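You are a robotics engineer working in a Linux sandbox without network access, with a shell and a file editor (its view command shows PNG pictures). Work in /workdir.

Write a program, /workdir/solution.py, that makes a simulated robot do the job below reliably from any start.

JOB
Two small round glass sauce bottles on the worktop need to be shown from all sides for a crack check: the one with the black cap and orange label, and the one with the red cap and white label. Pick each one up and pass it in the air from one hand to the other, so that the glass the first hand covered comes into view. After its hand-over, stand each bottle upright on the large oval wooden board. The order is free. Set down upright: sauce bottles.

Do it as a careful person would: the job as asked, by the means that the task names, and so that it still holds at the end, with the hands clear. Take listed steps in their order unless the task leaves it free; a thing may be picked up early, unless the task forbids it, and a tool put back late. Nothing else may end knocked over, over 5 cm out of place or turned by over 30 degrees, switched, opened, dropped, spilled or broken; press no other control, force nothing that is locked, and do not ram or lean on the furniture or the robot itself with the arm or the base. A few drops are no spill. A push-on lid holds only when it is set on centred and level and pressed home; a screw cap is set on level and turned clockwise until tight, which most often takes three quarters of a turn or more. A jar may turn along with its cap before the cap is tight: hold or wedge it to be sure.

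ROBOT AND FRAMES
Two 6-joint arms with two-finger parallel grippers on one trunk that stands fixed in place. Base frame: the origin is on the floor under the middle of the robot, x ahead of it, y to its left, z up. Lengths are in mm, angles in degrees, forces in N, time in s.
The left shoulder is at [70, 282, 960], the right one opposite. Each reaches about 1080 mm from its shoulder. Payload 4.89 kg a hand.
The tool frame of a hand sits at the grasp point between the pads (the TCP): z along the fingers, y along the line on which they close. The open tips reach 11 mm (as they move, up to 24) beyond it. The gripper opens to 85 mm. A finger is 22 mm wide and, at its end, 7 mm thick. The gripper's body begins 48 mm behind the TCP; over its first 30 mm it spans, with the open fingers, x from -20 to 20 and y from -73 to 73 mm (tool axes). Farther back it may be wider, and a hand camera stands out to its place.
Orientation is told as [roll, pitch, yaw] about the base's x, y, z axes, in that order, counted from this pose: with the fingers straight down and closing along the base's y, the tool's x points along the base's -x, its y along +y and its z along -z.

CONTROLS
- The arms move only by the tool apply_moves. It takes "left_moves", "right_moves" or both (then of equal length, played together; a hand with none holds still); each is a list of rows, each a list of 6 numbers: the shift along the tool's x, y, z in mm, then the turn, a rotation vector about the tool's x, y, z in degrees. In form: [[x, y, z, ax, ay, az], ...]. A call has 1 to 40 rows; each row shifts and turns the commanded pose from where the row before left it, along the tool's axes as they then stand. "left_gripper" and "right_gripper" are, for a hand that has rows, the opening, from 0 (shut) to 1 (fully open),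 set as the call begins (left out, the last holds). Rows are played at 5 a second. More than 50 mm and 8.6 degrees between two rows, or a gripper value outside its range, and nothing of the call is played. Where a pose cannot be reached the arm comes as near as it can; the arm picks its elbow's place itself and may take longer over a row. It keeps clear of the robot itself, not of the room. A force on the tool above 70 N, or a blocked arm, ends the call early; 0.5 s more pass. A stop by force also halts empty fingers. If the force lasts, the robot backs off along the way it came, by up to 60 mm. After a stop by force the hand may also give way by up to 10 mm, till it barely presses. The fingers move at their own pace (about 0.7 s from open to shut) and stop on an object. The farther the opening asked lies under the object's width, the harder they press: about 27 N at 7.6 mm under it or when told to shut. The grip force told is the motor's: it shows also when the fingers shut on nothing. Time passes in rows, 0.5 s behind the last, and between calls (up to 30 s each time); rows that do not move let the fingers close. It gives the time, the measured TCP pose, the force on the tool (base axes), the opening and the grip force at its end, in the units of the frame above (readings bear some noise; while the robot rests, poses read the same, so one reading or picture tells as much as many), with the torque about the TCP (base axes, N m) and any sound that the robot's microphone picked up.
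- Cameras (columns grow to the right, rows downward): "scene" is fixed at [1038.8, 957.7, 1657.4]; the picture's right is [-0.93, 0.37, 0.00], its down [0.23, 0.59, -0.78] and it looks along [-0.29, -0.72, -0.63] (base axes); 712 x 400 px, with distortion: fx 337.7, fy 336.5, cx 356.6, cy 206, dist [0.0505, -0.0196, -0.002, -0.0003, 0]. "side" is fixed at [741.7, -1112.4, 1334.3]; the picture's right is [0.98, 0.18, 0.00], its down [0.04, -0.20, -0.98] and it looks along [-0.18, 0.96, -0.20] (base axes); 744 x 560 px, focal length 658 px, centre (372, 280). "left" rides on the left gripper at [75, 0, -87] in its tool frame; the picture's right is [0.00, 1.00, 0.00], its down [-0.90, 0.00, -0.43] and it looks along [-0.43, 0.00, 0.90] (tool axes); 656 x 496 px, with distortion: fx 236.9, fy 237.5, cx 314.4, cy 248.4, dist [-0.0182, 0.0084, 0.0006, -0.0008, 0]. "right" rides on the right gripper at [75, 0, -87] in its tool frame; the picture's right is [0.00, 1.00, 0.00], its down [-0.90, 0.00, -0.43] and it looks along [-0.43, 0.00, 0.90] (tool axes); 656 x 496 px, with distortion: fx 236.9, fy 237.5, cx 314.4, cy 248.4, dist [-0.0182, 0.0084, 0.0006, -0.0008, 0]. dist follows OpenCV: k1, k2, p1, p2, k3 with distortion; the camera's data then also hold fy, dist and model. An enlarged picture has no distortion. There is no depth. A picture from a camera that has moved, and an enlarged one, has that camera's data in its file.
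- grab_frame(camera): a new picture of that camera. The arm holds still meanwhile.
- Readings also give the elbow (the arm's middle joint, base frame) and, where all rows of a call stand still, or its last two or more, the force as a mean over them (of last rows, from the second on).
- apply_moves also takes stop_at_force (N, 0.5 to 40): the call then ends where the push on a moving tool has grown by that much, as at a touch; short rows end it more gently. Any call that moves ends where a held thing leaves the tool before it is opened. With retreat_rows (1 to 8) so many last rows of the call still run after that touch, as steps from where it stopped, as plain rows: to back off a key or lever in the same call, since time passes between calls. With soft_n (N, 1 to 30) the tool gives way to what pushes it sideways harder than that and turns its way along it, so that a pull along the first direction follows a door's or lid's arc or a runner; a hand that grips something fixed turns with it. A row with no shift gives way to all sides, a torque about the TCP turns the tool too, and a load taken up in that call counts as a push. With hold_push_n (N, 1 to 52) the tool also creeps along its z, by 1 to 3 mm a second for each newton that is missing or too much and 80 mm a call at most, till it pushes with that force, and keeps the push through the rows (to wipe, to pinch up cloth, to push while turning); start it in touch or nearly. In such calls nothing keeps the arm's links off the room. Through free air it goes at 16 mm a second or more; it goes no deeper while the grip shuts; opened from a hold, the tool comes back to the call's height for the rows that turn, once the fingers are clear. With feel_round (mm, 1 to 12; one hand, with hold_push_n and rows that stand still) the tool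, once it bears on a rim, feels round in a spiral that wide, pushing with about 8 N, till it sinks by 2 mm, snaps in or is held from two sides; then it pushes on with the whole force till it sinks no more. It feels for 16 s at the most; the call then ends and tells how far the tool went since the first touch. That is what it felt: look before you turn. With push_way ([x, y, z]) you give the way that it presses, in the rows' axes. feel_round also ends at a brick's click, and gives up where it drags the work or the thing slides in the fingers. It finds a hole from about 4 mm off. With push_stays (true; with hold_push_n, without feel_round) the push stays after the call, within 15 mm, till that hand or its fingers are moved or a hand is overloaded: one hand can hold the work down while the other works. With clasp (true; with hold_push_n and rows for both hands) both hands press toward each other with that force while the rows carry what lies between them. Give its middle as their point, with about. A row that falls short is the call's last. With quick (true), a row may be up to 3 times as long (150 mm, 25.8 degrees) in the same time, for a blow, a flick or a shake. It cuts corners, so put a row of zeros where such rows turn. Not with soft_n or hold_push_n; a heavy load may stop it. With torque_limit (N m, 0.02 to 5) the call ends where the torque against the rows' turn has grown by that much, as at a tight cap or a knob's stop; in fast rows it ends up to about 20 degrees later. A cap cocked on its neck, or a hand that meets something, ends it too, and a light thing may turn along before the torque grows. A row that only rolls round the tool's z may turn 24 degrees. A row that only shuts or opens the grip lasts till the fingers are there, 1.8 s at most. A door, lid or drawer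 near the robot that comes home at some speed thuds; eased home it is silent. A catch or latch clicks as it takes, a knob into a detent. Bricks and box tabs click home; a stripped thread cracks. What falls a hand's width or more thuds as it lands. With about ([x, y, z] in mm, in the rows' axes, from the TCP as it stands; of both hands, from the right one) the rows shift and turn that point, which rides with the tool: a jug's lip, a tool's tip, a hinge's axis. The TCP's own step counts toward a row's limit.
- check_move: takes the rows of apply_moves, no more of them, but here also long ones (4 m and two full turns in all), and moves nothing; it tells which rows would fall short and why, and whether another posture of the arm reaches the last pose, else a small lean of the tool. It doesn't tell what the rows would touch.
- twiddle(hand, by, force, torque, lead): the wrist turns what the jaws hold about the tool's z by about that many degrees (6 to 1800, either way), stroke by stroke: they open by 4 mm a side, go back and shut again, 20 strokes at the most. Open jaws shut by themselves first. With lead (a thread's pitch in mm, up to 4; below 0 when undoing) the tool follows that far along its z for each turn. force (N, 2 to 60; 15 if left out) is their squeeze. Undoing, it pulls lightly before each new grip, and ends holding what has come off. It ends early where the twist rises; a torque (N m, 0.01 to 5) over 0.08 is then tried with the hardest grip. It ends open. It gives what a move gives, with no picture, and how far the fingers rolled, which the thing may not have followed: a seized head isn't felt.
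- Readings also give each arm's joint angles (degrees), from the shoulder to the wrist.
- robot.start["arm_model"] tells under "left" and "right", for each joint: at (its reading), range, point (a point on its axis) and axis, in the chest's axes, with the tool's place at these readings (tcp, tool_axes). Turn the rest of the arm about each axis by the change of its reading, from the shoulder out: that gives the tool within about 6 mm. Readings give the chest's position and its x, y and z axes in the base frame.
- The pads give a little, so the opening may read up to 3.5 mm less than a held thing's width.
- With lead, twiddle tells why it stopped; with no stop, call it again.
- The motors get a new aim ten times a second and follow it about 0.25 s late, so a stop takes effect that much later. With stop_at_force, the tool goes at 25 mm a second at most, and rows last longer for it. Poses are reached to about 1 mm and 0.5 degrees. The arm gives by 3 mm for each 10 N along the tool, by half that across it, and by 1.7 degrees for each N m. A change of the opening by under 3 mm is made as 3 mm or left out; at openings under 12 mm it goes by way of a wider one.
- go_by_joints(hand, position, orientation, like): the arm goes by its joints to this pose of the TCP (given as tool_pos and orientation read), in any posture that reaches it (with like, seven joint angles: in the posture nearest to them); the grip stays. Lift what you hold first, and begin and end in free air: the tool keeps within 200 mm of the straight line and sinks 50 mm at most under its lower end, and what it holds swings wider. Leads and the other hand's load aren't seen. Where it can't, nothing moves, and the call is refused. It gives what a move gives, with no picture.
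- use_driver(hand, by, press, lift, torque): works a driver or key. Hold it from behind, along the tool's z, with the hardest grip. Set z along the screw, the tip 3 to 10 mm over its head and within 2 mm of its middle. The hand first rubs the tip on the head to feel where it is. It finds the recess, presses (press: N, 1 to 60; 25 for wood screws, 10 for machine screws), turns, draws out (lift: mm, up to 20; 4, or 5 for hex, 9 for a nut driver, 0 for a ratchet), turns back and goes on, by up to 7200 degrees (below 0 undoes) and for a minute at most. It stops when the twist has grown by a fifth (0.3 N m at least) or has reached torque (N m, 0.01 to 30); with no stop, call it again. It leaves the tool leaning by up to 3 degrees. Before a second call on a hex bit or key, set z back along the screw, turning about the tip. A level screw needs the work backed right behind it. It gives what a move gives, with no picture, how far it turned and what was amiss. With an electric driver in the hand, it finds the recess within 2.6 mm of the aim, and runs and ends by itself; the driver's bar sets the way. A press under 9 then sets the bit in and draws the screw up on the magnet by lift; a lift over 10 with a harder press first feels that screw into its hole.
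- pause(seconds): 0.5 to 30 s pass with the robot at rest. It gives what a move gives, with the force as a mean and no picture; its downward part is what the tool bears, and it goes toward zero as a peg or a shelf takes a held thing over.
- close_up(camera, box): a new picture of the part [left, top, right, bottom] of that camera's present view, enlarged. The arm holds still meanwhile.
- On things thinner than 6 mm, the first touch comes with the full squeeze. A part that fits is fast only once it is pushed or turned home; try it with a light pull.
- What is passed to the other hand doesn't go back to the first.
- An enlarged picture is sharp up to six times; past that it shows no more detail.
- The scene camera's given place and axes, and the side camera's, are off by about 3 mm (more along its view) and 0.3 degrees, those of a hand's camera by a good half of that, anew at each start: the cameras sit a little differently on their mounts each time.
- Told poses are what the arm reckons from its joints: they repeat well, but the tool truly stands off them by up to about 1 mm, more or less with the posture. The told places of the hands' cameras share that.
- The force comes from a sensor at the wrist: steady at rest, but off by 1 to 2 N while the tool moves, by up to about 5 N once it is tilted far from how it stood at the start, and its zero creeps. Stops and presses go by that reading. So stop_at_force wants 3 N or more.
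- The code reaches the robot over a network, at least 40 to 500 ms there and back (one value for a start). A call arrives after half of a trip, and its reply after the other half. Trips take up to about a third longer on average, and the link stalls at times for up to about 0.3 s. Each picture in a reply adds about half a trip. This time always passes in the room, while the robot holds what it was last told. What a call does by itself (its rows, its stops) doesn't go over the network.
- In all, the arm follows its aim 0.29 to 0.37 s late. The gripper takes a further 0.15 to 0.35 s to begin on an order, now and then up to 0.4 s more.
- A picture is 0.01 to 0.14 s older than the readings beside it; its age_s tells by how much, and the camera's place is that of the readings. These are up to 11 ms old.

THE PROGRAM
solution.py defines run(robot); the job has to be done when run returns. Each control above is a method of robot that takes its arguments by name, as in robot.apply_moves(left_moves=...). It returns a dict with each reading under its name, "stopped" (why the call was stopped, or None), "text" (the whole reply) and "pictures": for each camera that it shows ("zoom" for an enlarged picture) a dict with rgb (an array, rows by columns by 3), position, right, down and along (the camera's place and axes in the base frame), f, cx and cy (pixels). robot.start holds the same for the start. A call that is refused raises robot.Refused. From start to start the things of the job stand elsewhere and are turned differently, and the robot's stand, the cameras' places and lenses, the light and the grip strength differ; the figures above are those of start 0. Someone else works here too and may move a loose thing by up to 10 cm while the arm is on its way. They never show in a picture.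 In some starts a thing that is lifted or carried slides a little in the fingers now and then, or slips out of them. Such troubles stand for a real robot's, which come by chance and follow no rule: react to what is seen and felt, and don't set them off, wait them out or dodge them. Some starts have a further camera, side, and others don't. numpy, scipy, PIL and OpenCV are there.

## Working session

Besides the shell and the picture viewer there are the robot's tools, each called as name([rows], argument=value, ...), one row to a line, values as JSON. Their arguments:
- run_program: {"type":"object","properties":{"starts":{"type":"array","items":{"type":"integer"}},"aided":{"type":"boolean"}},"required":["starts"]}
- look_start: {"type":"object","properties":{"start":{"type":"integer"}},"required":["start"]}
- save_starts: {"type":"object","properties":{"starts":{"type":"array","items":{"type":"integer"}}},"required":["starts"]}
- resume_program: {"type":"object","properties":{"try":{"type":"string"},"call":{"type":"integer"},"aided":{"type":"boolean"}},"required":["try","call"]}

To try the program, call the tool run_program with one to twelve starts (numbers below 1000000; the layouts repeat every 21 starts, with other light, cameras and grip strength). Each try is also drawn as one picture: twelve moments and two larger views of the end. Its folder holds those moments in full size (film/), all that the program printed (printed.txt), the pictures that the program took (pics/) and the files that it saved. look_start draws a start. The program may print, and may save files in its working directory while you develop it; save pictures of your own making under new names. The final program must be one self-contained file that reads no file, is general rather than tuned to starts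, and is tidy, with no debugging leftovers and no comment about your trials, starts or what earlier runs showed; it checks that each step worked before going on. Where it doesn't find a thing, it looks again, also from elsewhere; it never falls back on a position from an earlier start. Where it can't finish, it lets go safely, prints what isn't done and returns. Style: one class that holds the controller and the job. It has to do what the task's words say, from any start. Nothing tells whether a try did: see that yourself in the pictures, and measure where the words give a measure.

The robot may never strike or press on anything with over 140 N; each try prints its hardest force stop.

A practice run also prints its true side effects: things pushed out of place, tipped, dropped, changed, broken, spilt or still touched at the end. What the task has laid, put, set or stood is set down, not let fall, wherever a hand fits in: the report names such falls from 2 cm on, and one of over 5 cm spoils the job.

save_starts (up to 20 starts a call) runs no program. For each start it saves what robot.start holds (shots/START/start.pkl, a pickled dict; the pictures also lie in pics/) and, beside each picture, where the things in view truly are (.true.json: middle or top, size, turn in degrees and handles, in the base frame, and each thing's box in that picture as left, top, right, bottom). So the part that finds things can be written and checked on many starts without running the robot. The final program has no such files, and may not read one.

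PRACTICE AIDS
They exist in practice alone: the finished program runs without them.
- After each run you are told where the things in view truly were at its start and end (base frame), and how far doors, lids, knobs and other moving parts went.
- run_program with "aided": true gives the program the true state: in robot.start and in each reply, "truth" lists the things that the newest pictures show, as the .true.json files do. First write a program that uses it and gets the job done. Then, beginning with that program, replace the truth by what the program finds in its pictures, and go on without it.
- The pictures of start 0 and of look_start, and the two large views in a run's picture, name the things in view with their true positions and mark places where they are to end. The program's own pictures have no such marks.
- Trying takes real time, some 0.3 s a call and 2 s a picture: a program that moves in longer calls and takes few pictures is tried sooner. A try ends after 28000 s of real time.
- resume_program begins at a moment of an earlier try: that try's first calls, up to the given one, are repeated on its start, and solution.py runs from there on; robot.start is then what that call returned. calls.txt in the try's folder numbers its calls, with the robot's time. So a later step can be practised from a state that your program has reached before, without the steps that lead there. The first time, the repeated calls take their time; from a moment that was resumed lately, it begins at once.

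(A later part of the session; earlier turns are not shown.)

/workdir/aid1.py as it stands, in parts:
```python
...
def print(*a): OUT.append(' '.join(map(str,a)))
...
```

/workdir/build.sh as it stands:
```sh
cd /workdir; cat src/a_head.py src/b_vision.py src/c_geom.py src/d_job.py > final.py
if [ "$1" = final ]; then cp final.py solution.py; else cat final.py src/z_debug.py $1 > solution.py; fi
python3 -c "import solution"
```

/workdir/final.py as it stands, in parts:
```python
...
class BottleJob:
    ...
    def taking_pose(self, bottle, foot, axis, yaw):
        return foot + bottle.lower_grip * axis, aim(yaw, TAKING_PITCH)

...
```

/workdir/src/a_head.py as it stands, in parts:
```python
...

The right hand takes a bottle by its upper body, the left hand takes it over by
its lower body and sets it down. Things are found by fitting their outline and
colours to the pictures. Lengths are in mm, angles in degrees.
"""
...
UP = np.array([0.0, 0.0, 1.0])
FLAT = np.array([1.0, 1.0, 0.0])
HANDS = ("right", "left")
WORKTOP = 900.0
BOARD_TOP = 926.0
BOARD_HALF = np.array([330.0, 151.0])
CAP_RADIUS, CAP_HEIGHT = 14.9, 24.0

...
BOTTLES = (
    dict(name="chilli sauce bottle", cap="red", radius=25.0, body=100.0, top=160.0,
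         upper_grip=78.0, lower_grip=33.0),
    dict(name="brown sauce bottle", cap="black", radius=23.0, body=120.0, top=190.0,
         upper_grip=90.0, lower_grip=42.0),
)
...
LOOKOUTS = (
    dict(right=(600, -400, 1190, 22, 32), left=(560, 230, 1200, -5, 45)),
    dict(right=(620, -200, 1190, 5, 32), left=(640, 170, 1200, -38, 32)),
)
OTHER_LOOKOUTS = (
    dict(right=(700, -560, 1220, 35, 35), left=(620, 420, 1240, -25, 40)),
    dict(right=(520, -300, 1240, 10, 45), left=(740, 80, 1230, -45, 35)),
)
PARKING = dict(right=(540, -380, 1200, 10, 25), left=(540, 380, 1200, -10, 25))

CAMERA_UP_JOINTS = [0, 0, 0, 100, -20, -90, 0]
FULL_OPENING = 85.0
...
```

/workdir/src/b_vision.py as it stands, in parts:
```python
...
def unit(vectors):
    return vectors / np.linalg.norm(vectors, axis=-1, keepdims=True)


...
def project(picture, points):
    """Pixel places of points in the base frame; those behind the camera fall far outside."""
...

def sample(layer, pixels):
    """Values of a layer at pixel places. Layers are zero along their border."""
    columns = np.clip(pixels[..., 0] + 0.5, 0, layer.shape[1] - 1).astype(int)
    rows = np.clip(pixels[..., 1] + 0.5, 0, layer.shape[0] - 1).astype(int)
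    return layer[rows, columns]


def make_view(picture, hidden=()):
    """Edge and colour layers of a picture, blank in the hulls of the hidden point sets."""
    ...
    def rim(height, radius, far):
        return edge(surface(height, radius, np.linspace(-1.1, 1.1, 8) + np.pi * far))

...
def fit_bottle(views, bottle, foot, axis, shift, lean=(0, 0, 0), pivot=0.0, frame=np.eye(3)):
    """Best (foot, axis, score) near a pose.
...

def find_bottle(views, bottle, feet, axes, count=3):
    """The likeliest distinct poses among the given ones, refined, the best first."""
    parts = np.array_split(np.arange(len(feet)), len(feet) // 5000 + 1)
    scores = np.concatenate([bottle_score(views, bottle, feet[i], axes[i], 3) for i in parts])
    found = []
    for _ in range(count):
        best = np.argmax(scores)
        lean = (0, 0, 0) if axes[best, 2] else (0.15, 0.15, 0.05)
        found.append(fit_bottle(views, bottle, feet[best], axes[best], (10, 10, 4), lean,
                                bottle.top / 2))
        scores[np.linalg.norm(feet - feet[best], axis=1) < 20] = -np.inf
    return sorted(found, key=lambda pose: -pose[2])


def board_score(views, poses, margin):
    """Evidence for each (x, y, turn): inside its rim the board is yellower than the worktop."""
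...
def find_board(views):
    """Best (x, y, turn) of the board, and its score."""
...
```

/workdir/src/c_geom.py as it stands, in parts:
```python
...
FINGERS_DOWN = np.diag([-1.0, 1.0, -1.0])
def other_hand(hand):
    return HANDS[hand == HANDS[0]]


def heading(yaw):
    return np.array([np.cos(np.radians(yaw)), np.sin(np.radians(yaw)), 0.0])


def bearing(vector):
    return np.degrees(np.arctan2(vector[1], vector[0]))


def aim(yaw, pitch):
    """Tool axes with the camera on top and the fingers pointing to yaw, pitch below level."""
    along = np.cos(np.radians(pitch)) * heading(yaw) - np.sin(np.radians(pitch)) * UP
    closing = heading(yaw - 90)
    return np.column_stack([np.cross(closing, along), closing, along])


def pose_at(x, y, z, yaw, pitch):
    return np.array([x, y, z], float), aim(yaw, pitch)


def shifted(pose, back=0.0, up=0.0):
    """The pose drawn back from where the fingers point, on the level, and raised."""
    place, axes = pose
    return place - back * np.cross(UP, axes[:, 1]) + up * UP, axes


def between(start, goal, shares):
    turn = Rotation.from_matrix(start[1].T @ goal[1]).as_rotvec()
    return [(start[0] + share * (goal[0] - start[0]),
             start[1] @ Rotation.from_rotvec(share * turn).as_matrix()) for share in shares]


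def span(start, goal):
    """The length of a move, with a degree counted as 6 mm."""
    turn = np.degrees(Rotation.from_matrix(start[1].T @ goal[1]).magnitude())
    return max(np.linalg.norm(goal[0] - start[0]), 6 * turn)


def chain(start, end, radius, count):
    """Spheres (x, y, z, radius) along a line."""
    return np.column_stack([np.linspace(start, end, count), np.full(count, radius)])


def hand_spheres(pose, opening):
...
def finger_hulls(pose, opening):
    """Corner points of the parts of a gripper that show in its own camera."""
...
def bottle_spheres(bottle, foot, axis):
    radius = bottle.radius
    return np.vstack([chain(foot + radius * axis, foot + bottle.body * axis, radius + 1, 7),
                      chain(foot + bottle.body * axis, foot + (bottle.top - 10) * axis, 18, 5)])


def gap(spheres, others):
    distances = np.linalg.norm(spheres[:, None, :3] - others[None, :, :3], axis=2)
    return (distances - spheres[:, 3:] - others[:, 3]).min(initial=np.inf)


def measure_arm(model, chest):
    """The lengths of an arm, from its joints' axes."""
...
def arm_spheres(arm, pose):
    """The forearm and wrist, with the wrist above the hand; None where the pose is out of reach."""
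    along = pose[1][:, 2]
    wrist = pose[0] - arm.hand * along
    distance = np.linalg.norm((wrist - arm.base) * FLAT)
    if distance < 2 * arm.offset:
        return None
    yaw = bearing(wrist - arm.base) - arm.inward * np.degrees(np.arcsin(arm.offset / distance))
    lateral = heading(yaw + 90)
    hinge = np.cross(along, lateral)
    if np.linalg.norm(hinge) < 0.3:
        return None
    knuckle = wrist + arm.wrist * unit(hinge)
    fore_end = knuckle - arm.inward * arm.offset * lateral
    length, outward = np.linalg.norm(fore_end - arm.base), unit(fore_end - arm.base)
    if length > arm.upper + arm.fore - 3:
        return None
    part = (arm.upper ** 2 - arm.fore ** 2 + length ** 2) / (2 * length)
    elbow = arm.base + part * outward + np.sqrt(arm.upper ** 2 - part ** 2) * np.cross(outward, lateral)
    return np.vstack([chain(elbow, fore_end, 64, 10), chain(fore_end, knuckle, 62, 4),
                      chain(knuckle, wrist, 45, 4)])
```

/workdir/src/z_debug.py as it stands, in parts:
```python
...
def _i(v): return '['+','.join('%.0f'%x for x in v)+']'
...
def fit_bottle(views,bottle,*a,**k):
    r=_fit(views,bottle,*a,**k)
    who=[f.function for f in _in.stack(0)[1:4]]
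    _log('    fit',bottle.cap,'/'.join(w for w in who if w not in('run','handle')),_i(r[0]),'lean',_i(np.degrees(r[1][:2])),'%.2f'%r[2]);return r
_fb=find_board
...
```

```bash
cd /workdir; cp -r src src_v1
python3 - <<'E'
import re
def sub(f,a,b):
    s=open(f).read();assert s.count(a)==1,(f,a,s.count(a));open(f,'w').write(s.replace(a,b))
f='src/a_head.py'
sub(f,'''The right hand takes a bottle by its upper body, the left hand takes it over by
its lower body and sets it down.''','''One hand takes a bottle by its upper body, the other takes it over by its lower
body and sets it down.''')
sub(f,''' Things are found by fitting their outline and
colours to the pictures. Lengths are in mm, angles in degrees.''',''' Things are found by fitting their outline and colours to
the pictures. Lengths are in mm, angles in degrees.''')
s=open(f).read()
s=s[:s.index('CAMERA_UP_JOINTS')]+'''
# Postures: the wrist turned over for a level hand with its camera on top, and the plain one.
LEVEL_POSTURE = [0, 0, 0, 100, -20, -90, 0]
DOWN_POSTURE = [0, 0, 0, 90, 75, 90, 0]
CHANGEOVER = dict(right=(600, -420, 1250), left=(600, 420, 1250))  # free air to change between them

FULL_OPENING = 85.0
CARRY_HEIGHT = BOARD_TOP + 42  # of a carried bottle's foot
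OVERPASS = 1210.0              # a hand at this height passes over the bottles
TAKING_PITCH = 22.0            # lets the lower hand's housing clear the board
FAIR_MATCH, SURE_MATCH = 1.0, 1.5
ROUNDS = 12

'''
open(f,'w').write(s)
f='src/b_vision.py'
sub(f,'''        lean = (0, 0, 0) if axes[best, 2] else (0.15, 0.15, 0.05)
        found.append(fit_bottle(views, bottle, feet[best], axes[best], (10, 10, 4), lean,
                                bottle.top / 2))
        scores[np.linalg.norm(feet - feet[best], axis=1) < 20] = -np.inf
''','''        found.append(fit_resting(views, bottle, feet[best], axes[best]))
        scores[(np.linalg.norm(feet - feet[best], axis=1) < 20) & (axes @ axes[best] > 0.8)] = -np.inf
''')
sub(f,'''def find_bottle(''','''def is_upright(axis):
    return axis[2] > 0.9


def fit_resting(views, bottle, foot, axis):
    """Best (foot, axis, score) near the pose of a bottle that stands or lies."""
    lean = (0, 0, 0) if is_upright(axis) else (0.15, 0.15, 0.04)
    return fit_bottle(views, bottle, foot, axis, (10, 10, 4), lean, bottle.top / 2)


def find_bottle(''')
f='src/c_geom.py'
sub(f,'''def between(''','''def backed(pose, distance):
    """The pose drawn back along the fingers."""
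    return pose[0] - distance * pose[1][:, 2], pose[1]


def between(''')
sub(f,'''def chain(''','''def along_route(route):
    """Poses along a route, some 20 mm apart."""
    return [pose for start, goal in zip(route, route[1:])
            for pose in between(start, goal, np.linspace(0, 1, int(span(start, goal) / 20) + 2)[1:])]


def chain(''')
sub(f,'''    """The forearm and wrist, with the wrist above the hand; None where the pose is out of reach."""
''','''    """The forearm and wrist; None where the pose is out of reach.

    The arm is taken to be in DOWN_POSTURE for fingers that point steeply down, else in LEVEL_POSTURE.
    """
''')
sub(f,'''    hinge = np.cross(along, lateral)
    if np.linalg.norm(hinge) < 0.3:
        return None
''','''    hinge = np.cross(along, lateral) * np.sign(along[2] + 0.75)
    if np.linalg.norm(hinge) < 0.3 or unit(hinge) @ pose[1][:, 0] < -0.99:  # the wrist's limits
        return None
''')
E
cat > src/d_job.py <<'E'


class BottleJob:
    """The controller and the job. A step that doesn't work out raises RuntimeError."""

    def __init__(self, robot):
        self.robot = robot
        self.readings = dict(robot.start)
        chest = np.array(robot.start["chest position"])
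        self.arms = {hand: measure_arm(robot.start["arm_model"][hand], chest) for hand in HANDS}
        self.board = None  # x, y and turn
        self.holds = {}    # by hand: its bottle, with that one's foot and axis in the tool's frame
        self.bottles = [SimpleNamespace(
            **shape,
            foot=None, axis=None, score=0,  # where it is, if known, and how well that matches
            taker=None,                     # the hand that it was passed to
            stood=False,                    # whether that hand has set it down
            failed_ways=[],                 # directions from which it could not be taken
        ) for shape in BOTTLES]

    # -------------------------------------------------------------- moving

    def call(self, control, **arguments):
        try:
            reply = getattr(self.robot, control)(**arguments)
        except self.robot.Refused as refusal:
            raise RuntimeError(f"{control} was refused: {refusal}") from refusal
        self.readings.update(reply)
        return reply

    def pose(self, hand, readings=None):
        readings = readings or self.readings
        turn = Rotation.from_euler("xyz", readings[f"{hand}_orientation"], degrees=True)
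        return np.array(readings[f"{hand}_tool_pos"]), turn.as_matrix() @ FINGERS_DOWN

    def opening(self, hand):
        return self.readings[f"{hand}_grip_width"]

    def push(self, hand, goal, speed, **options):
        """One straight move that eases in and out; gives why it was stopped, if it was."""
        start = self.pose(hand)
        count = int(np.clip(np.ceil(span(start, goal) * np.pi / 2 / (speed * 0.2)), 2, 40))
        poses = between(start, goal, (1 - np.cos(np.linspace(0, np.pi, count + 1))) / 2)
        rows = [[*(axes.T @ (next_place - place)),
                 *Rotation.from_matrix(axes.T @ next_axes).as_rotvec(degrees=True)]
                for (place, axes), (next_place, next_axes) in zip(poses, poses[1:])]
        return self.call("apply_moves", **{f"{hand}_moves": np.round(rows, 4).tolist()},
                         **options)["stopped"]

    def move(self, hand, goal, speed=120, **options):
        """A straight move that has to arrive, with the load still in the hand."""
        stopped = self.push(hand, goal, speed, **options)
        if hand in self.holds:
            self.check_width(hand)
        if stopped or span(self.pose(hand), goal) > 12:
            raise RuntimeError(f"the {hand} hand did not arrive: {stopped or 'out of reach'}")

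    def grip(self, hand, opening):
        self.call("apply_moves", **{f"{hand}_moves": [[0] * 6],
                                    f"{hand}_gripper": opening / FULL_OPENING})

    def obstacles(self, without=None):
        known = [b for b in self.bottles if b.foot is not None and b is not without]
        return np.vstack([np.empty((0, 4))] + [bottle_spheres(b, b.foot, b.axis) for b in known])

    def clearance(self, hand, poses, obstacles, opening=FULL_OPENING):
        """The least gap of an arm and its load to the obstacles; -inf if out of reach."""
        least = np.inf
        for pose in poses:
            arm = arm_spheres(self.arms[hand], pose)
            if arm is None:
                return -np.inf
            parts = [arm, hand_spheres(pose, opening)]
            if hand in self.holds:
                parts.append(bottle_spheres(self.holds[hand].bottle, *self.load_at(hand, pose)))
            least = min(least, gap(np.vstack(parts), obstacles))
        return least

    def travel(self, hand, goal):
        """Go to a pose on the shortest way that is clear of the bottles and the other arm."""
        start, hold, other = self.pose(hand), self.holds.get(hand), other_hand(hand)
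        if span(start, goal) < 4:
            return
        parts = [self.obstacles(hold and hold.bottle), hand_spheres(self.pose(other), FULL_OPENING),
                 arm_spheres(self.arms[other], self.pose(other))]
        obstacles = np.vstack([part for part in parts if part is not None])

        def room(route):
            return self.clearance(hand, along_route(route), obstacles, self.opening(hand))

        def detours(pose):
            rise = max(0, OVERPASS - pose[0][2])
            return [[], [shifted(pose, 90)], [shifted(pose, 0, rise)], [shifted(pose, 90, rise)]]

        routes = [[start, *out, *home, goal] for out in detours(start) for home in detours(goal)]
        routes.sort(key=lambda route: sum(map(span, route, route[1:])) + 40 * len(route))
        enough = np.clip(room([goal, goal]) - 3, 3, 25)
        route = next((route for route in routes if room(route) >= enough), None)
        route = route or max(routes, key=room)
        if room(route) < 3:
            raise RuntimeError(f"the {hand} hand has no clear way")
        for pose in route[1:]:
            self.move(hand, pose, 120 if hold else 230)

    def wrist_is_over(self, hand):
        return self.readings[f"{hand}_joint angles"][5] < 0

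    def change_posture(self, hand, pose, posture):
        turn = Rotation.from_matrix(pose[1] @ FINGERS_DOWN).as_euler("xyz", degrees=True)
        stopped = self.call("go_by_joints", hand=hand, position=pose[0].tolist(),
                            orientation=turn.tolist(), like=posture)["stopped"]
        if stopped or self.wrist_is_over(hand) != (posture is LEVEL_POSTURE):
            raise RuntimeError(f"the {hand} arm did not change its posture")

    def turn_wrists_over(self):
        """Bring both arms into the posture for level hands, in free air."""
        for hand in HANDS:
            if not self.wrist_is_over(hand) and self.pose(hand)[0][2] < OVERPASS - 70:
                self.travel(hand, self.changeover(hand, self.pose(hand)))
        for places, hand in product((LOOKOUTS[0], LOOKOUTS[0], PARKING, LOOKOUTS[1]), HANDS):
            if not self.wrist_is_over(hand):
                with suppress(RuntimeError):
                    self.change_posture(hand, pose_at(*places[hand]), LEVEL_POSTURE)
        if not all(map(self.wrist_is_over, HANDS)):
            raise RuntimeError("a wrist could not be turned over")

    def changeover(self, hand, pose):
        """The pose swung round with the arm to the place where it changes its posture."""
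        base, place = self.arms[hand].base, np.array(CHANGEOVER[hand], float)
        swing = bearing(place - base) - bearing(pose[0] - base)
        return place, Rotation.from_euler("z", swing, degrees=True).as_matrix() @ pose[1]

    # -------------------------------------------------------------- seeing

    def lens(self, hand):
        """The data that a picture of the hand's camera would have now."""
        first_place, first_axes = self.pose(hand, self.robot.start)
        place, axes = self.pose(hand)
        lens, change = dict(self.robot.start["pictures"][hand]), axes @ first_axes.T
        lens["position"] = place + change @ (lens["position"] - first_place)
        lens.update({name: change @ lens[name] for name in ("right", "down", "along")})
        return lens

    def view(self, camera, spheres=None):
        """A new view from a camera, enlarged to the spheres if they are small in it."""
        box = None if spheres is None else frame_box(self.lens(camera), spheres)
        if box:
            picture = self.call("close_up", camera=camera, box=box)["pictures"]["zoom"]
        else:
            picture = self.call("grab_frame", camera=camera)["pictures"][camera]
        if camera not in HANDS:
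            return make_view(picture)
        return make_view(picture, finger_hulls(self.pose(camera), self.opening(camera)))

    def views_of(self, bottle, foot, axis, margin, cameras=HANDS):
        spheres = bottle_spheres(bottle, foot, axis) + (0, 0, 0, margin)
        return [self.view(camera, spheres) for camera in cameras]

    def look_from(self, lookouts):
        views = []
        for places in lookouts:
            for hand in HANDS:
                self.travel(hand, pose_at(*places[hand]))
            views += [self.view(hand) for hand in HANDS]
        return views

    def on_board(self, places, inset=0.0):
        """Which places lie over the board, at least inset from its rim."""
        offsets, turn = places[..., :2] - self.board[:2], self.board[2]
        along, across = offsets @ heading(turn + 90)[:2], offsets @ heading(turn)[:2]
        return np.hypot(along / (BOARD_HALF[0] - inset), across / (BOARD_HALF[1] - inset)) < 1

    def board_place(self, along, across, height):
        x, y, turn = self.board
        return np.array([x, y, height]) + along * heading(turn + 90) + across * heading(turn)

    def grounded(self, places):
        """The points of the worktop or the board that lie under the places."""
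        return places * FLAT + np.where(self.on_board(places), BOARD_TOP, WORKTOP)[..., None] * UP

    def resting_poses(self, bottle, low, high, step, lying=False):
        """Feet and axes of the ways in which a bottle may stand, or lie, in an area."""
        places = np.mgrid[low[0]:high[0]:step, low[1]:high[1]:step, 0:1].reshape(3, -1).T
        if not lying:
            return self.grounded(places), np.tile(UP, (len(places), 1))
        halves = bottle.body / 2 * np.array([heading(yaw) for yaw in range(0, 360, 10)])
        feet, shoulders = (self.grounded(places[:, None] + sign * halves).reshape(-1, 3)
                           for sign in (-1, 1))
        return feet + bottle.radius * UP, unit(shoulders - feet)

    def candidates(self, bottle, views, also_lying):
        """Likely poses of a bottle in the wide views, each tested in enlarged ones."""
        found = find_bottle(views, bottle, *self.resting_poses(bottle, *WORK_AREA, 5.0))
        if also_lying:
            found += find_bottle(views, bottle, *self.resting_poses(bottle, *WORK_AREA, 9.0, True))
        best = max(score for _, _, score in found)
        return [fit_resting(views[:-2] + self.views_of(bottle, foot, axis, 20), bottle, foot, axis)
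                for foot, axis, score in found if score > max(0.4, best - 0.7)]

    def place_bottle(self, bottle, foot, axis, score):
        bottle.foot = self.grounded(foot) if foot is not None and is_upright(axis) else foot
        bottle.axis, bottle.score = axis, score

    def locate_bottles(self, views, doubtful=()):
        """Give the bottles the best matching pair of places that are not one and the same."""
        def merit(pair):
            (foot, axis, score), (other_foot, other_axis, other_score) = pair
            if foot is not None and other_foot is not None:
                if np.linalg.norm(foot + 60 * axis - other_foot - 60 * other_axis) < 40:
                    return -np.inf
            return score + other_score

        options = [self.candidates(bottle, views, bottle in doubtful) + [(None, None, FAIR_MATCH)]
                   for bottle in self.bottles]
        for bottle, pose in zip(self.bottles, max(product(*options), key=merit)):
            self.place_bottle(bottle, *pose)

    def survey(self):
        """Find the board and the bottles. In doubt, look from elsewhere, for a fallen bottle too."""
        views = self.look_from(LOOKOUTS)
        self.board, score = find_board([*views, self.view("scene")])
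        self.locate_bottles(views)
        doubtful = [bottle for bottle in self.bottles if bottle.score < SURE_MATCH]
        if doubtful or score < BOARD_MATCH:
            views += self.look_from(OTHER_LOOKOUTS)
            self.board, score = find_board([*views, self.view("scene")])
            if score < BOARD_MATCH:
                raise RuntimeError("the board is not to be seen")
            self.locate_bottles(views, doubtful)

    def find_again(self, bottle):
        """Look for a resting bottle round its last place; gives how far it is from there."""
        last, lying = bottle.foot, not is_upright(bottle.axis)
        views = self.views_of(bottle, last, bottle.axis, 70)
        middle = last + bottle.body / 2 * bottle.axis
        feet, axes = self.resting_poses(bottle, middle - 110, middle + 110, 5.0 if lying else 3.0, lying)
        free = np.ones(len(feet), bool)
        for other in self.bottles:
            if other is not bottle and other.foot is not None:
                free &= np.linalg.norm(feet - other.foot, axis=1) > 40
        foot, axis, score = find_bottle(views, bottle, feet[free], axes[free], count=2)[0]
        if score < SURE_MATCH:
            raise RuntimeError(f"the {bottle.name} is no longer where it was")
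        self.place_bottle(bottle, foot, axis, score)
        return np.linalg.norm(bottle.foot - last)

    def board_has_moved(self):
        """Look at the board again, and take its new place if the old one no longer fits."""
        views = [self.view(camera) for camera in (*HANDS, "scene")]
        board, score = find_board(views)
        old, new = board_score(views, np.array([self.board, board]), 18)
        moved = score > BOARD_MATCH and old < new / 2
        self.board = board if moved else self.board
        return moved

    # -------------------------------------------------------------- holding

    def load_at(self, hand, pose):
        """Foot and axis of what the hand holds, were the hand at that pose."""
        hold = self.holds[hand]
        return pose[0] + pose[1] @ hold.foot, pose[1] @ hold.axis

    def note_hold(self, hand, bottle, foot, axis):
        """Keep how a bottle sits in a hand; across the fingers the pads centre and square it."""
        place, axes = self.pose(hand)
        self.holds[hand] = SimpleNamespace(bottle=bottle, foot=(foot - place) @ axes * (1, 0, 1),
                                           axis=unit(axis @ axes * (1, 0, 1)))

    def grip_height(self, hand):
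        return -self.holds[hand].foot @ self.holds[hand].axis

    def upright_pose(self, hand, foot, yaw):
        """The hand's pose in which its bottle is upright with the foot at that place."""
        hold = self.holds[hand]
        axes = aim(yaw, np.degrees(np.arctan2(-hold.axis[2], hold.axis[0])))
        return foot - axes @ hold.foot, axes

    def grips_body(self, hand, bottle):
        return abs(self.opening(hand) - 2 * bottle.radius + 1) < 4

    def check_width(self, hand):
        bottle = self.holds[hand].bottle
        bottle.foot, bottle.axis = self.load_at(hand, self.pose(hand))
        if not self.grips_body(hand, bottle):
            raise RuntimeError(f"the {hand} hand does not hold the {bottle.name} by its body")

    def see_in_hand(self, hand, bottle, camera):
        """Foot and axis of a bottle between a hand's fingers, where it may have slid or swung.

        The hand's own camera tells only how far it has slid.
        """
        place, axes = self.pose(hand)
        from_aside, height = camera != hand, (place - bottle.foot) @ bottle.axis
        frame = np.column_stack([np.cross(bottle.axis, axes[:, 1]), axes[:, 1], bottle.axis])
        middle, lower = bottle.foot + height * bottle.axis, bottle.foot - 18 * bottle.axis
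        foot, axis, score = fit_bottle(self.views_of(bottle, lower, bottle.axis, 30, [camera]),
                                       bottle, lower, bottle.axis, (9, 6, 27),
                                       (0.25 * from_aside, 0, 0), height + 18, frame)
        if score < FAIR_MATCH:
            raise RuntimeError(f"the {bottle.name} is not between the {hand} hand's fingers")
        # What is smaller than the camera's own errors is no change.
        change = (foot + height * axis - middle) @ frame * (from_aside, 0, 1)
        change *= abs(change) > (6, 0, 4)
        axis = axis if np.linalg.norm(axis - bottle.axis) > 0.05 else bottle.axis
        return middle + frame @ change - height * axis, axis

    def check_hold(self, hand, camera):
        self.check_width(hand)
        bottle = self.holds[hand].bottle
        self.note_hold(hand, bottle, *self.see_in_hand(hand, bottle, camera))
        self.check_width(hand)
        if self.grip_height(hand) > bottle.body - 4:
            raise RuntimeError(f"the {bottle.name} has slid down in the {hand} hand")

    def lower(self, hand, surface):
        """Go down until the bottle rests on something; gives whether it does."""
        for _ in range(4):
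            start = self.pose(hand)
            over = self.load_at(hand, start)[0][2] - surface
            stopped = self.push(hand, shifted(start, up=-max(over, 0) - 12), 30, stop_at_force=4)
            if not stopped or self.opening(hand) < 10:
                return False
            sunk = start[0][2] - self.pose(hand)[0][2]
            if sunk < 3 or sunk > over - 5:  # an early stop counts once it repeats
                return True
        return False

    def release(self, hand):
        """Open the hand and draw it straight back."""
        self.grip(hand, FULL_OPENING)
        if self.opening(hand) < FULL_OPENING - 6:
            raise RuntimeError(f"the {hand} hand did not open")
        self.holds.pop(hand, None)
        self.move(hand, backed(self.pose(hand), 120))

    # -------------------------------------------------------------- picking up

    def level_grasps(self, hand, bottle):
        """Grasps on a standing bottle: (pose, the route to it, what speaks against it)."""
        target = bottle.foot + bottle.upper_grip * UP
        straight = bearing(target - self.arms[hand].base)
        for turn in range(-30, 31, 5):
            for pitch, short in ((8, 3), (4, 3), (0, 3), (0, 8), (0, 13)):
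                grasp = backed((target, aim(straight + turn, pitch)), short)
                if arm_spheres(self.arms[hand], shifted(grasp, 3, 30)) is not None:
                    route = [backed(grasp, 170), grasp, shifted(grasp, 5, 30)]
                    yield grasp, route, 0.35 * abs(turn) - 0.3 * pitch + 0.5 * short
                    break

    def steep_grasps(self, hand, bottle):
        """Grasps from above on a fallen bottle, in the same form."""
        target = bottle.foot + bottle.upper_grip * bottle.axis + 3 * UP
        for turn, roll, lean in product((0, -10, 10), (0, -12, 12, -22, 22), (0, 15, 30)):
            tilt = Rotation.from_euler("XY", (roll, -lean), degrees=True).as_matrix()
            grasp = target, aim(bearing(bottle.axis) + turn, 90) @ tilt
            route = [self.changeover(hand, grasp), shifted(backed(grasp, 170), up=25), grasp]
            yield grasp, route, 0.8 * abs(turn) + 0.4 * abs(roll) + 0.2 * lean

    def plan_pick(self, hand, bottle):
        """The merit and the pose of the best grasp on a bottle's upper body, if there is one."""
        grasps = self.level_grasps if is_upright(bottle.axis) else self.steep_grasps
        obstacles, plans = self.obstacles(bottle), [(-np.inf, None)]
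        for grasp, route, cost in grasps(hand, bottle):
            room = self.clearance(hand, along_route(route), obstacles, 2 * bottle.radius + 26)
            failures = sum(way @ grasp[1][:, 2] > 0.99 for way in bottle.failed_ways)
            if room > 2:
                plans.append((min(room, 22) - cost - 25 * failures, grasp))
        return max(plans, key=lambda plan: plan[0])

    def grasp_on(self, hand, bottle):
        _, grasp = self.plan_pick(hand, bottle)
        if grasp is None:
            raise RuntimeError(f"the {hand} hand has no way to the {bottle.name}")
        return grasp

    def approach(self, hand, bottle):
        """Bring the open fingers round a bottle, looking on the way whether it has been moved."""
        self.grip(hand, 2 * bottle.radius + 26)
        for _ in range(4):
            self.travel(hand, shifted(backed(self.grasp_on(hand, bottle), 170), up=25))
            for other in self.bottles:
                if other is not bottle and other.foot is not None and not other.stood:
                    with suppress(RuntimeError):  # it may be hidden from here
                        self.find_again(other)
            if self.find_again(bottle) > 12:
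                continue
            (place, axes), foot = self.grasp_on(hand, bottle), bottle.foot
            self.travel(hand, backed((place, axes), 62))
            if self.find_again(bottle) < 12:
                bottle.foot = (bottle.foot + foot) / 2
                self.move(hand, (place + bottle.foot - foot, axes), 60, stop_at_force=8)
                self.see_in_hand(hand, bottle, hand)
                return
            self.move(hand, backed(self.pose(hand), 100))
        raise RuntimeError(f"the {bottle.name} does not keep its place")

    def pick(self, hand, bottle):
        """Take a bottle and bring it out, upright, over the free front of the worktop."""
        fallen = not is_upright(bottle.axis)
        if fallen:
            self.change_posture(hand, self.changeover(hand, self.grasp_on(hand, bottle)), DOWN_POSTURE)
        try:
            self.approach(hand, bottle)
        except RuntimeError:
            bottle.failed_ways.append(self.pose(hand)[1][:, 2])
            raise
        bottle.stood = False
        self.grip(hand, 0)
        self.note_hold(hand, bottle, bottle.foot, bottle.axis)
        self.check_width(hand)
        self.move(hand, backed(self.pose(hand), 30) if fallen else shifted(self.pose(hand), 5, 30), 60)
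        self.check_hold(hand, hand)
        if fallen:
            self.move(hand, backed(self.pose(hand), 140))
            self.travel(hand, self.changeover(hand, self.pose(hand)))
            upright = self.upright_pose(hand, self.pose(hand)[0] - bottle.upper_grip * UP, 0)
            self.change_posture(hand, upright, LEVEL_POSTURE)
            self.check_hold(hand, hand)
        else:
            self.move(hand, shifted(self.pose(hand), 20, max(0, CARRY_HEIGHT - bottle.foot[2])), 60)
            self.move(hand, shifted(self.pose(hand), max(0, bottle.foot[0] - self.board[0] - 70)))

    # -------------------------------------------------------------- handing over and setting down

    def plan_meeting(self, giver, taker, bottle):
        """Where over the board the hands meet: the bottle's foot and the two hands' yaws."""
        side, obstacles, plans = self.arms[giver].inward, self.obstacles(bottle), []
        for along, across, rise, turn in product((170, 110, 220), (15, -25), (0, 30, 60), (0, 14)):
            foot = self.board_place(-side * along, across, CARRY_HEIGHT + rise)
            giver_yaw, taker_yaw = bearing(foot) + side * (turn + np.array([60, -60]))
            poses = {giver: self.upright_pose(giver, foot, giver_yaw),
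                     taker: taking_pose(bottle, foot, UP, taker_yaw)}
            room = min(self.clearance(hand, [backed(pose, back) for back in (0, 65, 130)], obstacles)
                       for hand, pose in poses.items())
            cost = 0.3 * rise + 0.1 * turn + 0.04 * abs(along - 170) + 0.05 * abs(across - 15)
            plans.append((min(room, 35) - cost, room, foot, giver_yaw, taker_yaw))
        _, room, *plan = max(plans, key=lambda plan: plan[0])
        if room < 8:
            raise RuntimeError("there is no room for the hand-over")
        return plan

    def hand_over(self, giver, taker, bottle):
        """The taker grips below the giver, which then uncovers its part of the glass."""
        foot, giver_yaw, taker_yaw = self.plan_meeting(giver, taker, bottle)
        self.travel(giver, self.upright_pose(giver, foot, giver_yaw))
        self.grip(taker, FULL_OPENING)
        self.travel(taker, backed(taking_pose(bottle, foot, UP, taker_yaw), 140))
        for _ in range(3):
            self.check_hold(giver, taker)
            if span(self.pose(giver), self.upright_pose(giver, foot, giver_yaw)) < 12:
                break
            self.move(giver, self.upright_pose(giver, foot, giver_yaw), 60)
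        self.move(taker, taking_pose(bottle, bottle.foot, bottle.axis, taker_yaw), 100)
        self.check_width(giver)
        self.grip(taker, 0)
        if not self.grips_body(taker, bottle) or self.readings[f"{taker}_gripper_force"] < 10:
            raise RuntimeError(f"the {taker} hand got no firm hold of the {bottle.name}")
        self.note_hold(taker, bottle, bottle.foot, bottle.axis)
        self.release(giver)
        self.check_hold(taker, giver)
        bottle.taker = taker

    def plan_standing(self, hand, bottle):
        """A free spot near the board's middle and the hand's yaw there."""
        side, obstacles, plans = self.arms[hand].inward, self.obstacles(bottle), []
        spots = ((-75, 45), (85, -15), (-75, -30), (85, 45), (0, 0), (150, 0), (-150, 0))
        for (rank, (along, across)), turn in product(enumerate(spots), (0, 20, 40, -15)):
            foot = self.board_place(side * along, across, BOARD_TOP)
            yaw = bearing(foot - self.arms[hand].base) + side * turn
            pose = self.upright_pose(hand, foot, yaw)
            room = self.clearance(hand, [pose, shifted(pose, up=42), backed(pose, 120)], obstacles)
            plans.append((min(room, 50) - 3 * rank - 0.1 * abs(turn), room, foot, yaw))
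        _, room, *plan = max(plans, key=lambda plan: plan[0])
        if room < 8:
            raise RuntimeError("there is no free spot on the board")
        return plan

    def stand_on_board(self, hand, bottle):
        for _ in range(3):
            foot, yaw = self.plan_standing(hand, bottle)
            self.travel(hand, self.upright_pose(hand, foot + (CARRY_HEIGHT - BOARD_TOP) * UP, yaw))
            if not self.board_has_moved():
                break
        self.check_hold(hand, other_hand(hand))
        self.move(hand, self.upright_pose(hand, foot + 18 * UP, yaw), 60)
        if not self.lower(hand, BOARD_TOP):
            raise RuntimeError(f"the {bottle.name} did not meet the board")
        self.check_width(hand)
        bottle.stood = True
        self.release(hand)

    # -------------------------------------------------------------- the job

    def is_done(self, bottle):
        """Whether it was set down after its hand-over and is seen standing well on the board."""
        return (bottle.stood and bottle.foot is not None and is_upright(bottle.axis)
                and self.on_board(bottle.foot, bottle.radius + 15))

    def next_task(self):
        """The hand and the bottle to go on with: what is near, plain to see and free to take."""
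        tasks = []
        for bottle, hand in product(self.bottles, HANDS):
            if bottle.foot is not None and not self.is_done(bottle) and bottle.taker in (None, hand):
                merit, grasp = self.plan_pick(hand, bottle)
                if grasp is not None:
                    distance = np.linalg.norm(bottle.foot - self.arms[hand].base)
                    tasks.append((merit - 0.1 * distance + 30 * min(bottle.score, 2), hand, bottle))
        if not tasks:
            raise RuntimeError("no bottle that is left can be seen and reached")
        return max(tasks, key=lambda task: task[0])[1:]

    def handle(self, hand, bottle):
        self.pick(hand, bottle)
        if bottle.taker is None:
            self.hand_over(hand, other_hand(hand), bottle)
        self.stand_on_board(bottle.taker, bottle)

    def let_go(self):
        """After a mishap: set down what is held where it is, and draw the hands back."""
        for hand in sorted(HANDS, key=lambda hand: hand in self.holds):
            with suppress(RuntimeError):
                if list(self.holds) == [hand] and self.opening(hand) > 10:
                    self.lower(hand, WORKTOP)
                if hand in self.holds or self.opening(hand) < 60:
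                    self.release(hand)
                elif gap(hand_spheres(self.pose(hand), FULL_OPENING), self.obstacles()) < 60:
                    self.move(hand, backed(self.pose(hand), 120))

    def run(self):
        for _ in range(ROUNDS):
            try:
                self.turn_wrists_over()
                self.survey()
                if all(map(self.is_done, self.bottles)):
                    break
                self.handle(*self.next_task())
            except RuntimeError as mishap:
                print(f"Looking again, as {mishap}.")
                self.let_go()
        for hand in HANDS:
            with suppress(RuntimeError):
                self.travel(hand, pose_at(*PARKING[hand]))
        for bottle in self.bottles:
            if self.is_done(bottle):
                print(f"The {bottle.name} was handed over and stands on the board.")
            elif bottle.taker:
                print(f"Not done: the {bottle.name} was handed over, but is not stood on the board.")
            else:
                print(f"Not done: the {bottle.name} was neither handed over nor stood on the board.")


def run(robot):
    BottleJob(robot).run()
E
python3 - <<'E'
def sub(f,a,b):
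    s=open(f).read();assert s.count(a)==1,(f,a,s.count(a));open(f,'w').write(s.replace(a,b))
sub('src/a_head.py','FAIR_MATCH, SURE_MATCH = 1.0, 1.5\n','FAIR_MATCH, SURE_MATCH = 1.0, 1.5  # scores of a bottle\nBOARD_MATCH = 0.12\n')
sub('src/a_head.py','CAP_RADIUS, CAP','WORK_AREA = (560, -650), (1140, 650)\nCAP_RADIUS, CAP')
sub('src/b_vision.py','def sample(','''def frame_box(picture, spheres):
    """The part of a picture that frames the spheres, or None if that is most of it."""
    pixels, size = project(picture, spheres[:, :3]), np.array(picture["rgb"].shape[1::-1])
    distances = np.linalg.norm(spheres[:, :3] - picture["position"], axis=1)
    margin = np.max(1.2 * spheres[:, 3] * picture["f"] / distances) + 10
    half = np.max((np.ptp(pixels, axis=0) / 2 + margin) / size) * size
    if half[0] > 0.4 * size[0]:
        return None
    middle = np.clip((pixels.min(0) + pixels.max(0)) / 2, half, size - half)
    return np.concatenate([middle - half, middle + half]).astype(int).tolist()


def sample(''')
sub('src/c_geom.py','def shifted(','''def taking_pose(bottle, foot, axis, yaw):
    return foot + bottle.lower_grip * axis, aim(yaw, TAKING_PITCH)


def shifted(''')
s=open('src/z_debug.py').read()
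s=s.replace("_in.stack(0)[1:4]]","_in.stack(0)[1:6]]").replace("if w not in('run','handle')),","if w not in('run','handle','fit_resting','<listcomp>','see_in_hand','locate_bottles','candidates','<module>','main')),").replace("'lean',_i(np.degrees(r[1][:2]))","'lean',_i(np.degrees(r[1][:2]))")
open('src/z_debug.py','w').write(s)
E
sh build.sh; python3 - <<'E'
from final import *
# lean sign: hand pitch once the bottle is upright
ax=heading(30)
for lean in (0,15,30):
    R=aim(30,90)@Rotation.from_euler("XY",(12,-lean),degrees=True).as_matrix()
    a=ax@R;print(lean,a.round(2),np.degrees(np.arctan2(-a[2],a[0])))
E
```

```text
0 [1. 0. 0.] -1.0175968235046767e-15
15 [ 0.97  0.   -0.26] 14.999999999999998
30 [ 0.87  0.   -0.5 ] 29.999999999999996
```

```bash
cd /workdir; python3 - <<'E'
def sub(f,a,b):
    s=open(f).read();assert s.count(a)==1,(f,a,s.count(a));open(f,'w').write(s.replace(a,b))
f='src/d_job.py'
sub(f,'def locate_bottles(self, views, doubtful=()):','def locate_bottles(self, views, also_lying=False):')
sub(f,'''        options = [self.candidates(bottle, views, bottle in doubtful) + [(None, None, FAIR_MATCH)]
                   for bottle in self.bottles]
''','''        options = [self.candidates(bottle, views, also_lying and bottle.score < SURE_MATCH)
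                   + [(None, None, FAIR_MATCH)] for bottle in self.bottles]
''')
sub(f,'''        doubtful = [bottle for bottle in self.bottles if bottle.score < SURE_MATCH]
        if doubtful or score < BOARD_MATCH:
''','''        if score < BOARD_MATCH or any(bottle.score < SURE_MATCH for bottle in self.bottles):
''')
sub(f,'self.locate_bottles(views, doubtful)','self.locate_bottles(views, also_lying=True)')
E
sh build.sh
```

```text
(no output)
```

run_program(starts=[106,6,120,121], aided=true)

```text
start 106: the program ran to its end; ended at 366 s after 272 calls; force stops 0; side effects: none; picture: runs/010_start106/film.png
truly, at the start (base frame, mm): brown sauce bottle middle [832.0, -121.0, 995.0], turned -125.0 degrees; olive wood board middle [704.0, 261.0, 913.0], turned 2.0 degrees; chilli sauce bottle middle [1024.0, -73.0, 980.0], turned -92.0 degrees
truly, at the end (base frame, mm): brown sauce bottle middle [755.0, 332.0, 1021.0], turned -34.0 degrees; olive wood board middle [704.0, 261.0, 913.0], turned 2.0 degrees; chilli sauce bottle middle [696.0, 176.0, 1006.0], turned -8.0 degrees; wide glass middle [925.0, -555.0, 938.0], turned 180.0 degrees; baking soda box middle [1025.0, -455.0, 941.0], turned -110.0 degrees; pesto jar middle [995.0, 150.0, 944.0], turned -120.0 degrees
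Looking again, as the right hand did not arrive: out of reach.
Looking again, as the right hand did not arrive: out of reach.
Looking again, as the right hand did not arrive: out of reach.
Looking again, as the right hand did not arrive: out of reach.
Looking again, as the right hand did not arrive: out of reach.
Looking again, as the right hand did not arrive: out of reach.
Looking again, as the right hand did not arrive: out of reach.
Looking again, as the right hand did not arrive: out of reach.
Looking again, as the right hand did not arrive: out of reach.
Looking again, as the right hand did not arrive: out of reach.
The chilli sauce bottle was handed over and stands on the board.
The brown sauce bottle was handed over and stands on the board.

start 6: the program ran to its end; ended at 246 s after 175 calls; force stops 0; side effects: none; picture: runs/010_start6/film.png
truly, at the start (base frame, mm): brown sauce bottle middle [1067.0, -201.0, 995.0], turned -148.0 degrees; olive wood board middle [800.0, 180.0, 913.0], turned -177.0 degrees; chilli sauce bottle middle [991.0, -201.0, 980.0], turned 85.0 degrees
truly, at the end (base frame, mm): brown sauce bottle middle [789.0, 84.0, 1021.0], turned -65.0 degrees; olive wood board middle [800.0, 180.0, 913.0], turned -177.0 degrees; chilli sauce bottle middle [841.0, 247.0, 1006.0], turned 180.0 degrees
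Looking again, as the right hand did not arrive: out of reach.
Looking again, as the right hand did not arrive: out of reach.
Looking again, as the right hand did not arrive: out of reach.
Looking again, as the right hand did not arrive: out of reach.
The chilli sauce bottle was handed over and stands on the board.
The brown sauce bottle was handed over and stands on the board.

start 120: the program ran to its end; ended at 350 s after 262 calls; force stops 0; side effects: none; picture: runs/010_start120/film.png
truly, at the start (base frame, mm): brown sauce bottle middle [892.0, -271.0, 995.0], turned -138.0 degrees; olive wood board middle [741.0, 221.0, 913.0], turned 2.0 degrees; chilli sauce bottle middle [984.0, -162.0, 980.0], turned 113.0 degrees
truly, at the end (base frame, mm): brown sauce bottle middle [786.0, 296.0, 1021.0], turned -38.0 degrees; olive wood board middle [741.0, 221.0, 913.0], turned 2.0 degrees; chilli sauce bottle middle [727.0, 134.0, 1006.0], turned -164.0 degrees; wide glass middle [925.0, -655.0, 938.0], turned 180.0 degrees; baking soda box middle [1025.0, -555.0, 941.0], turned -110.0 degrees
Looking again, as the right hand did not arrive: out of reach.
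Looking again, as the right hand did not arrive: out of reach.
Looking again, as the right hand did not arrive: out of reach.
Looking again, as the right hand did not arrive: out of reach.
Looking again, as the right hand did not arrive: out of reach.
Looking again, as the right hand did not arrive: out of reach.
Looking again, as the right hand did not arrive: out of reach.
Looking again, as the right hand did not arrive: out of reach.
Looking again, as the right hand did not arrive: out of reach.
Looking again, as the right hand did not arrive: out of reach.
The chilli sauce bottle was handed over and stands on the board.
The brown sauce bottle was handed over and stands on the board.

start 121: the program ran to its end; ended at 156 s after 107 calls; force stops 0; side effects: none; picture: runs/010_start121/film.png
truly, at the start (base frame, mm): brown sauce bottle middle [986.0, -171.0, 995.0], turned -43.0 degrees; olive wood board middle [707.0, 228.0, 913.0], turned -179.0 degrees; chilli sauce bottle middle [909.0, -308.0, 980.0], turned 74.0 degrees
truly, at the end (base frame, mm): brown sauce bottle middle [696.0, 137.0, 1021.0], turned 38.0 degrees; olive wood board middle [707.0, 228.0, 913.0], turned -178.0 degrees; chilli sauce bottle middle [757.0, 295.0, 1006.0], turned 177.0 degrees
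The chilli sauce bottle was handed over and stands on the board.
The brown sauce bottle was handed over and stands on the board.
```

```bash
cd /workdir; grep -n -B22 -m1 '!!!' runs/010_start106/log.txt | cut -c1-230; grep -B14 -m1 '!!!' runs/010_start6/log.txt | cut -c1-230;  grep -B12 -m1 '!!!' runs/010_start120/log.txt | cut -c1-230
```

```text
83-    board [709,255,2] 0.24
84-    fit red check_hold/stand_on_board [695,180,965] lean [0,0] 2.06
85-89 134.0 stand_on_board: br[755,332,926]t0 ol[704,261,900]t0 ch[696,175,943]t1 | R[675,-22,1064] w85.1 f0 F[2,1,1] | L[694,176,976] w49.6 f40 F[1,1,1] 
86-90 136.1 lower/stand_on_board: br[755,332,926]t0 ol[704,261,900]t0 ch[696,176,926]t0 | R[675,-22,1064] w85.1 f0 F[2,1,1] | L[694,176,959] w49.6 f39 F[0,1,0] ['stopped in row 7 (left hand): the force on the tool changed by as mu
87-91 137.6 grip/release/stand_on_board: br[755,332,926]t0 ol[704,261,900]t0 ch[696,176,926]t0 | R[675,-22,1064] w85.1 f0 F[2,2,1] | L[694,176,959] w85.1 f0 F[0,0,-0] 
88-92 139.9 release/stand_on_board: br[755,332,926]t0 ol[704,261,900]t0 ch[696,176,926]t0 | R[675,-22,1064] w85.1 f0 F[2,1,1] | L[590,216,1004] w85.1 f0 F[1,-0,-1] 
89-93 143.5 travel/look_from/survey: br[755,332,926]t0 ol[704,261,900]t0 ch[696,176,926]t0 | R[600,-400,1190] w85.1 f0 F[2,2,2] | L[590,216,1004] w85.1 f0 F[1,-0,-1] 
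90-94 145.7 travel/look_from/survey: br[755,332,926]t0 ol[704,261,900]t0 ch[696,176,926]t0 | R[600,-400,1190] w85.1 f0 F[2,2,3] | L[559,230,1200] w85.1 f0 F[0,-1,-1] 
91-97 148.2 travel/look_from/survey: br[755,332,926]t0 ol[704,261,900]t0 ch[696,176,926]t0 | R[619,-200,1190] w85.1 f0 F[2,1,3] | L[559,231,1200] w85.1 f0 F[0,-1,-0] 
92-98 150.5 travel/look_from/survey: br[755,332,926]t0 ol[704,261,900]t0 ch[696,176,926]t0 | R[619,-200,1190] w85.1 f0 F[2,1,3] | L[640,170,1200] w85.1 f0 F[0,-0,-0] 
93-    board [713,256,-2] 0.34
94-    fit red find_bottle/survey [694,176,924] lean [0,0] 1.35
95-    fit red find_bottle/survey [1135,-58,896] lean [0,0] 0.54
96-    fit red find_bottle/survey [562,458,896] lean [0,0] 0.29
97-    fit red survey [694,176,923] lean [0,0] 1.70
98-    fit black find_bottle/survey [1124,-66,903] lean [0,0] 1.44
99-    fit black find_bottle/survey [1138,-45,896] lean [0,0] 1.31
100-    fit black find_bottle/survey [754,333,925] lean [0,0] 1.52
101-    fit black survey [753,332,927] lean [0,0] 1.32
102-    fit black survey [1123,-66,904] lean [0,0] 0.99
103-    fit black survey [1137,-36,895] lean [0,0] 1.28
104-110 162.5 travel/look_from/survey: br[755,332,926]t0 ol[704,261,900]t0 ch[696,176,926]t0 | R[687,-496,1214] w85.1 f0 F[2,1,2] | L[640,169,1200] w85.1 f0 F[0,-0,-1] ['right hand out of reach, approached as far as the arm can: r
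105:!!! RuntimeError: the right hand did not arrive: out of reach
2 8.1 change_posture/turn_wrists_over: br[1067,-201,900]t0 ol[800,180,900]t0 ch[991,-201,900]t0 | R[600,-400,1190] w85.2 f0 F[-3,2,-2] | L[560,230,1200] w85.2 f0 F[-1,-1,2] 
5 10.7 travel/look_from/survey: br[1067,-201,900]t0 ol[800,180,900]t0 ch[991,-201,900]t0 | R[620,-200,1190] w85.2 f0 F[-2,1,-2] | L[560,230,1200] w85.2 f0 F[-1,-1,2] 
6 13.0 travel/look_from/survey: br[1067,-201,900]t0 ol[800,180,900]t0 ch[991,-201,900]t0 | R[620,-200,1190] w85.2 f0 F[-2,1,-2] | L[640,170,1200] w85.2 f0 F[-2,-1,3] 
    board [799,172,2] 0.60
    fit red find_bottle/survey [992,-199,897] lean [0,0] 2.42
    fit red find_bottle/survey [568,474,898] lean [0,0] 0.57
    fit red find_bottle/survey [568,482,904] lean [0,0] 0.53
    fit red survey [991,-200,896] lean [0,0] 3.20
    fit black find_bottle/survey [1066,-201,897] lean [0,0] 0.79
    fit black find_bottle/survey [568,460,896] lean [0,0] 0.47
    fit black find_bottle/survey [565,420,903] lean [0,0] 0.31
    fit black survey [1064,-200,898] lean [0,0] 1.44
    fit black survey [568,462,893] lean [0,0] 0.47
16 23.6 travel/look_from/survey: br[1067,-201,900]t0 ol[800,180,900]t0 ch[991,-201,900]t0 | R[685,-497,1215] w85.2 f0 F[-3,2,-3] | L[640,170,1200] w85.2 f0 F[-2,-1,3] ['right hand out of reach, approached as far as the arm can: ro
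!!! RuntimeError: the right hand did not arrive: out of reach
98 146.3 travel/look_from/survey: br[786,296,926]t0 ol[741,221,900]t0 ch[727,134,926]t0 | R[620,-200,1190] w85.1 f0 F[-1,0,0] | L[641,170,1200] w85.1 f0 F[2,1,-0] 
    board [742,218,1] 0.55
    fit red find_bottle/survey [724,135,929] lean [0,0] 2.27
    fit red find_bottle/survey [731,621,896] lean [0,0] 0.04
    fit red find_bottle/survey [742,649,898] lean [0,0] 0.03
    fit red survey [724,135,927] lean [0,0] 2.64
    fit black find_bottle/survey [1135,-138,899] lean [0,0] 1.08
    fit black find_bottle/survey [782,292,928] lean [0,0] 1.14
    fit black find_bottle/survey [722,136,927] lean [0,0] 0.32
    fit black survey [781,293,927] lean [0,0] 1.31
    fit black survey [1130,-137,900] lean [0,0] 0.76
108 157.8 travel/look_from/survey: br[786,296,926]t0 ol[741,221,900]t0 ch[727,134,926]t0 | R[687,-496,1215] w85.1 f0 F[1,1,-1] | L[640,170,1200] w85.1 f0 F[2,0,-0] ['right hand out of reach, approached as far as the arm can: row 1
!!! RuntimeError: the right hand did not arrive: out of reach
```

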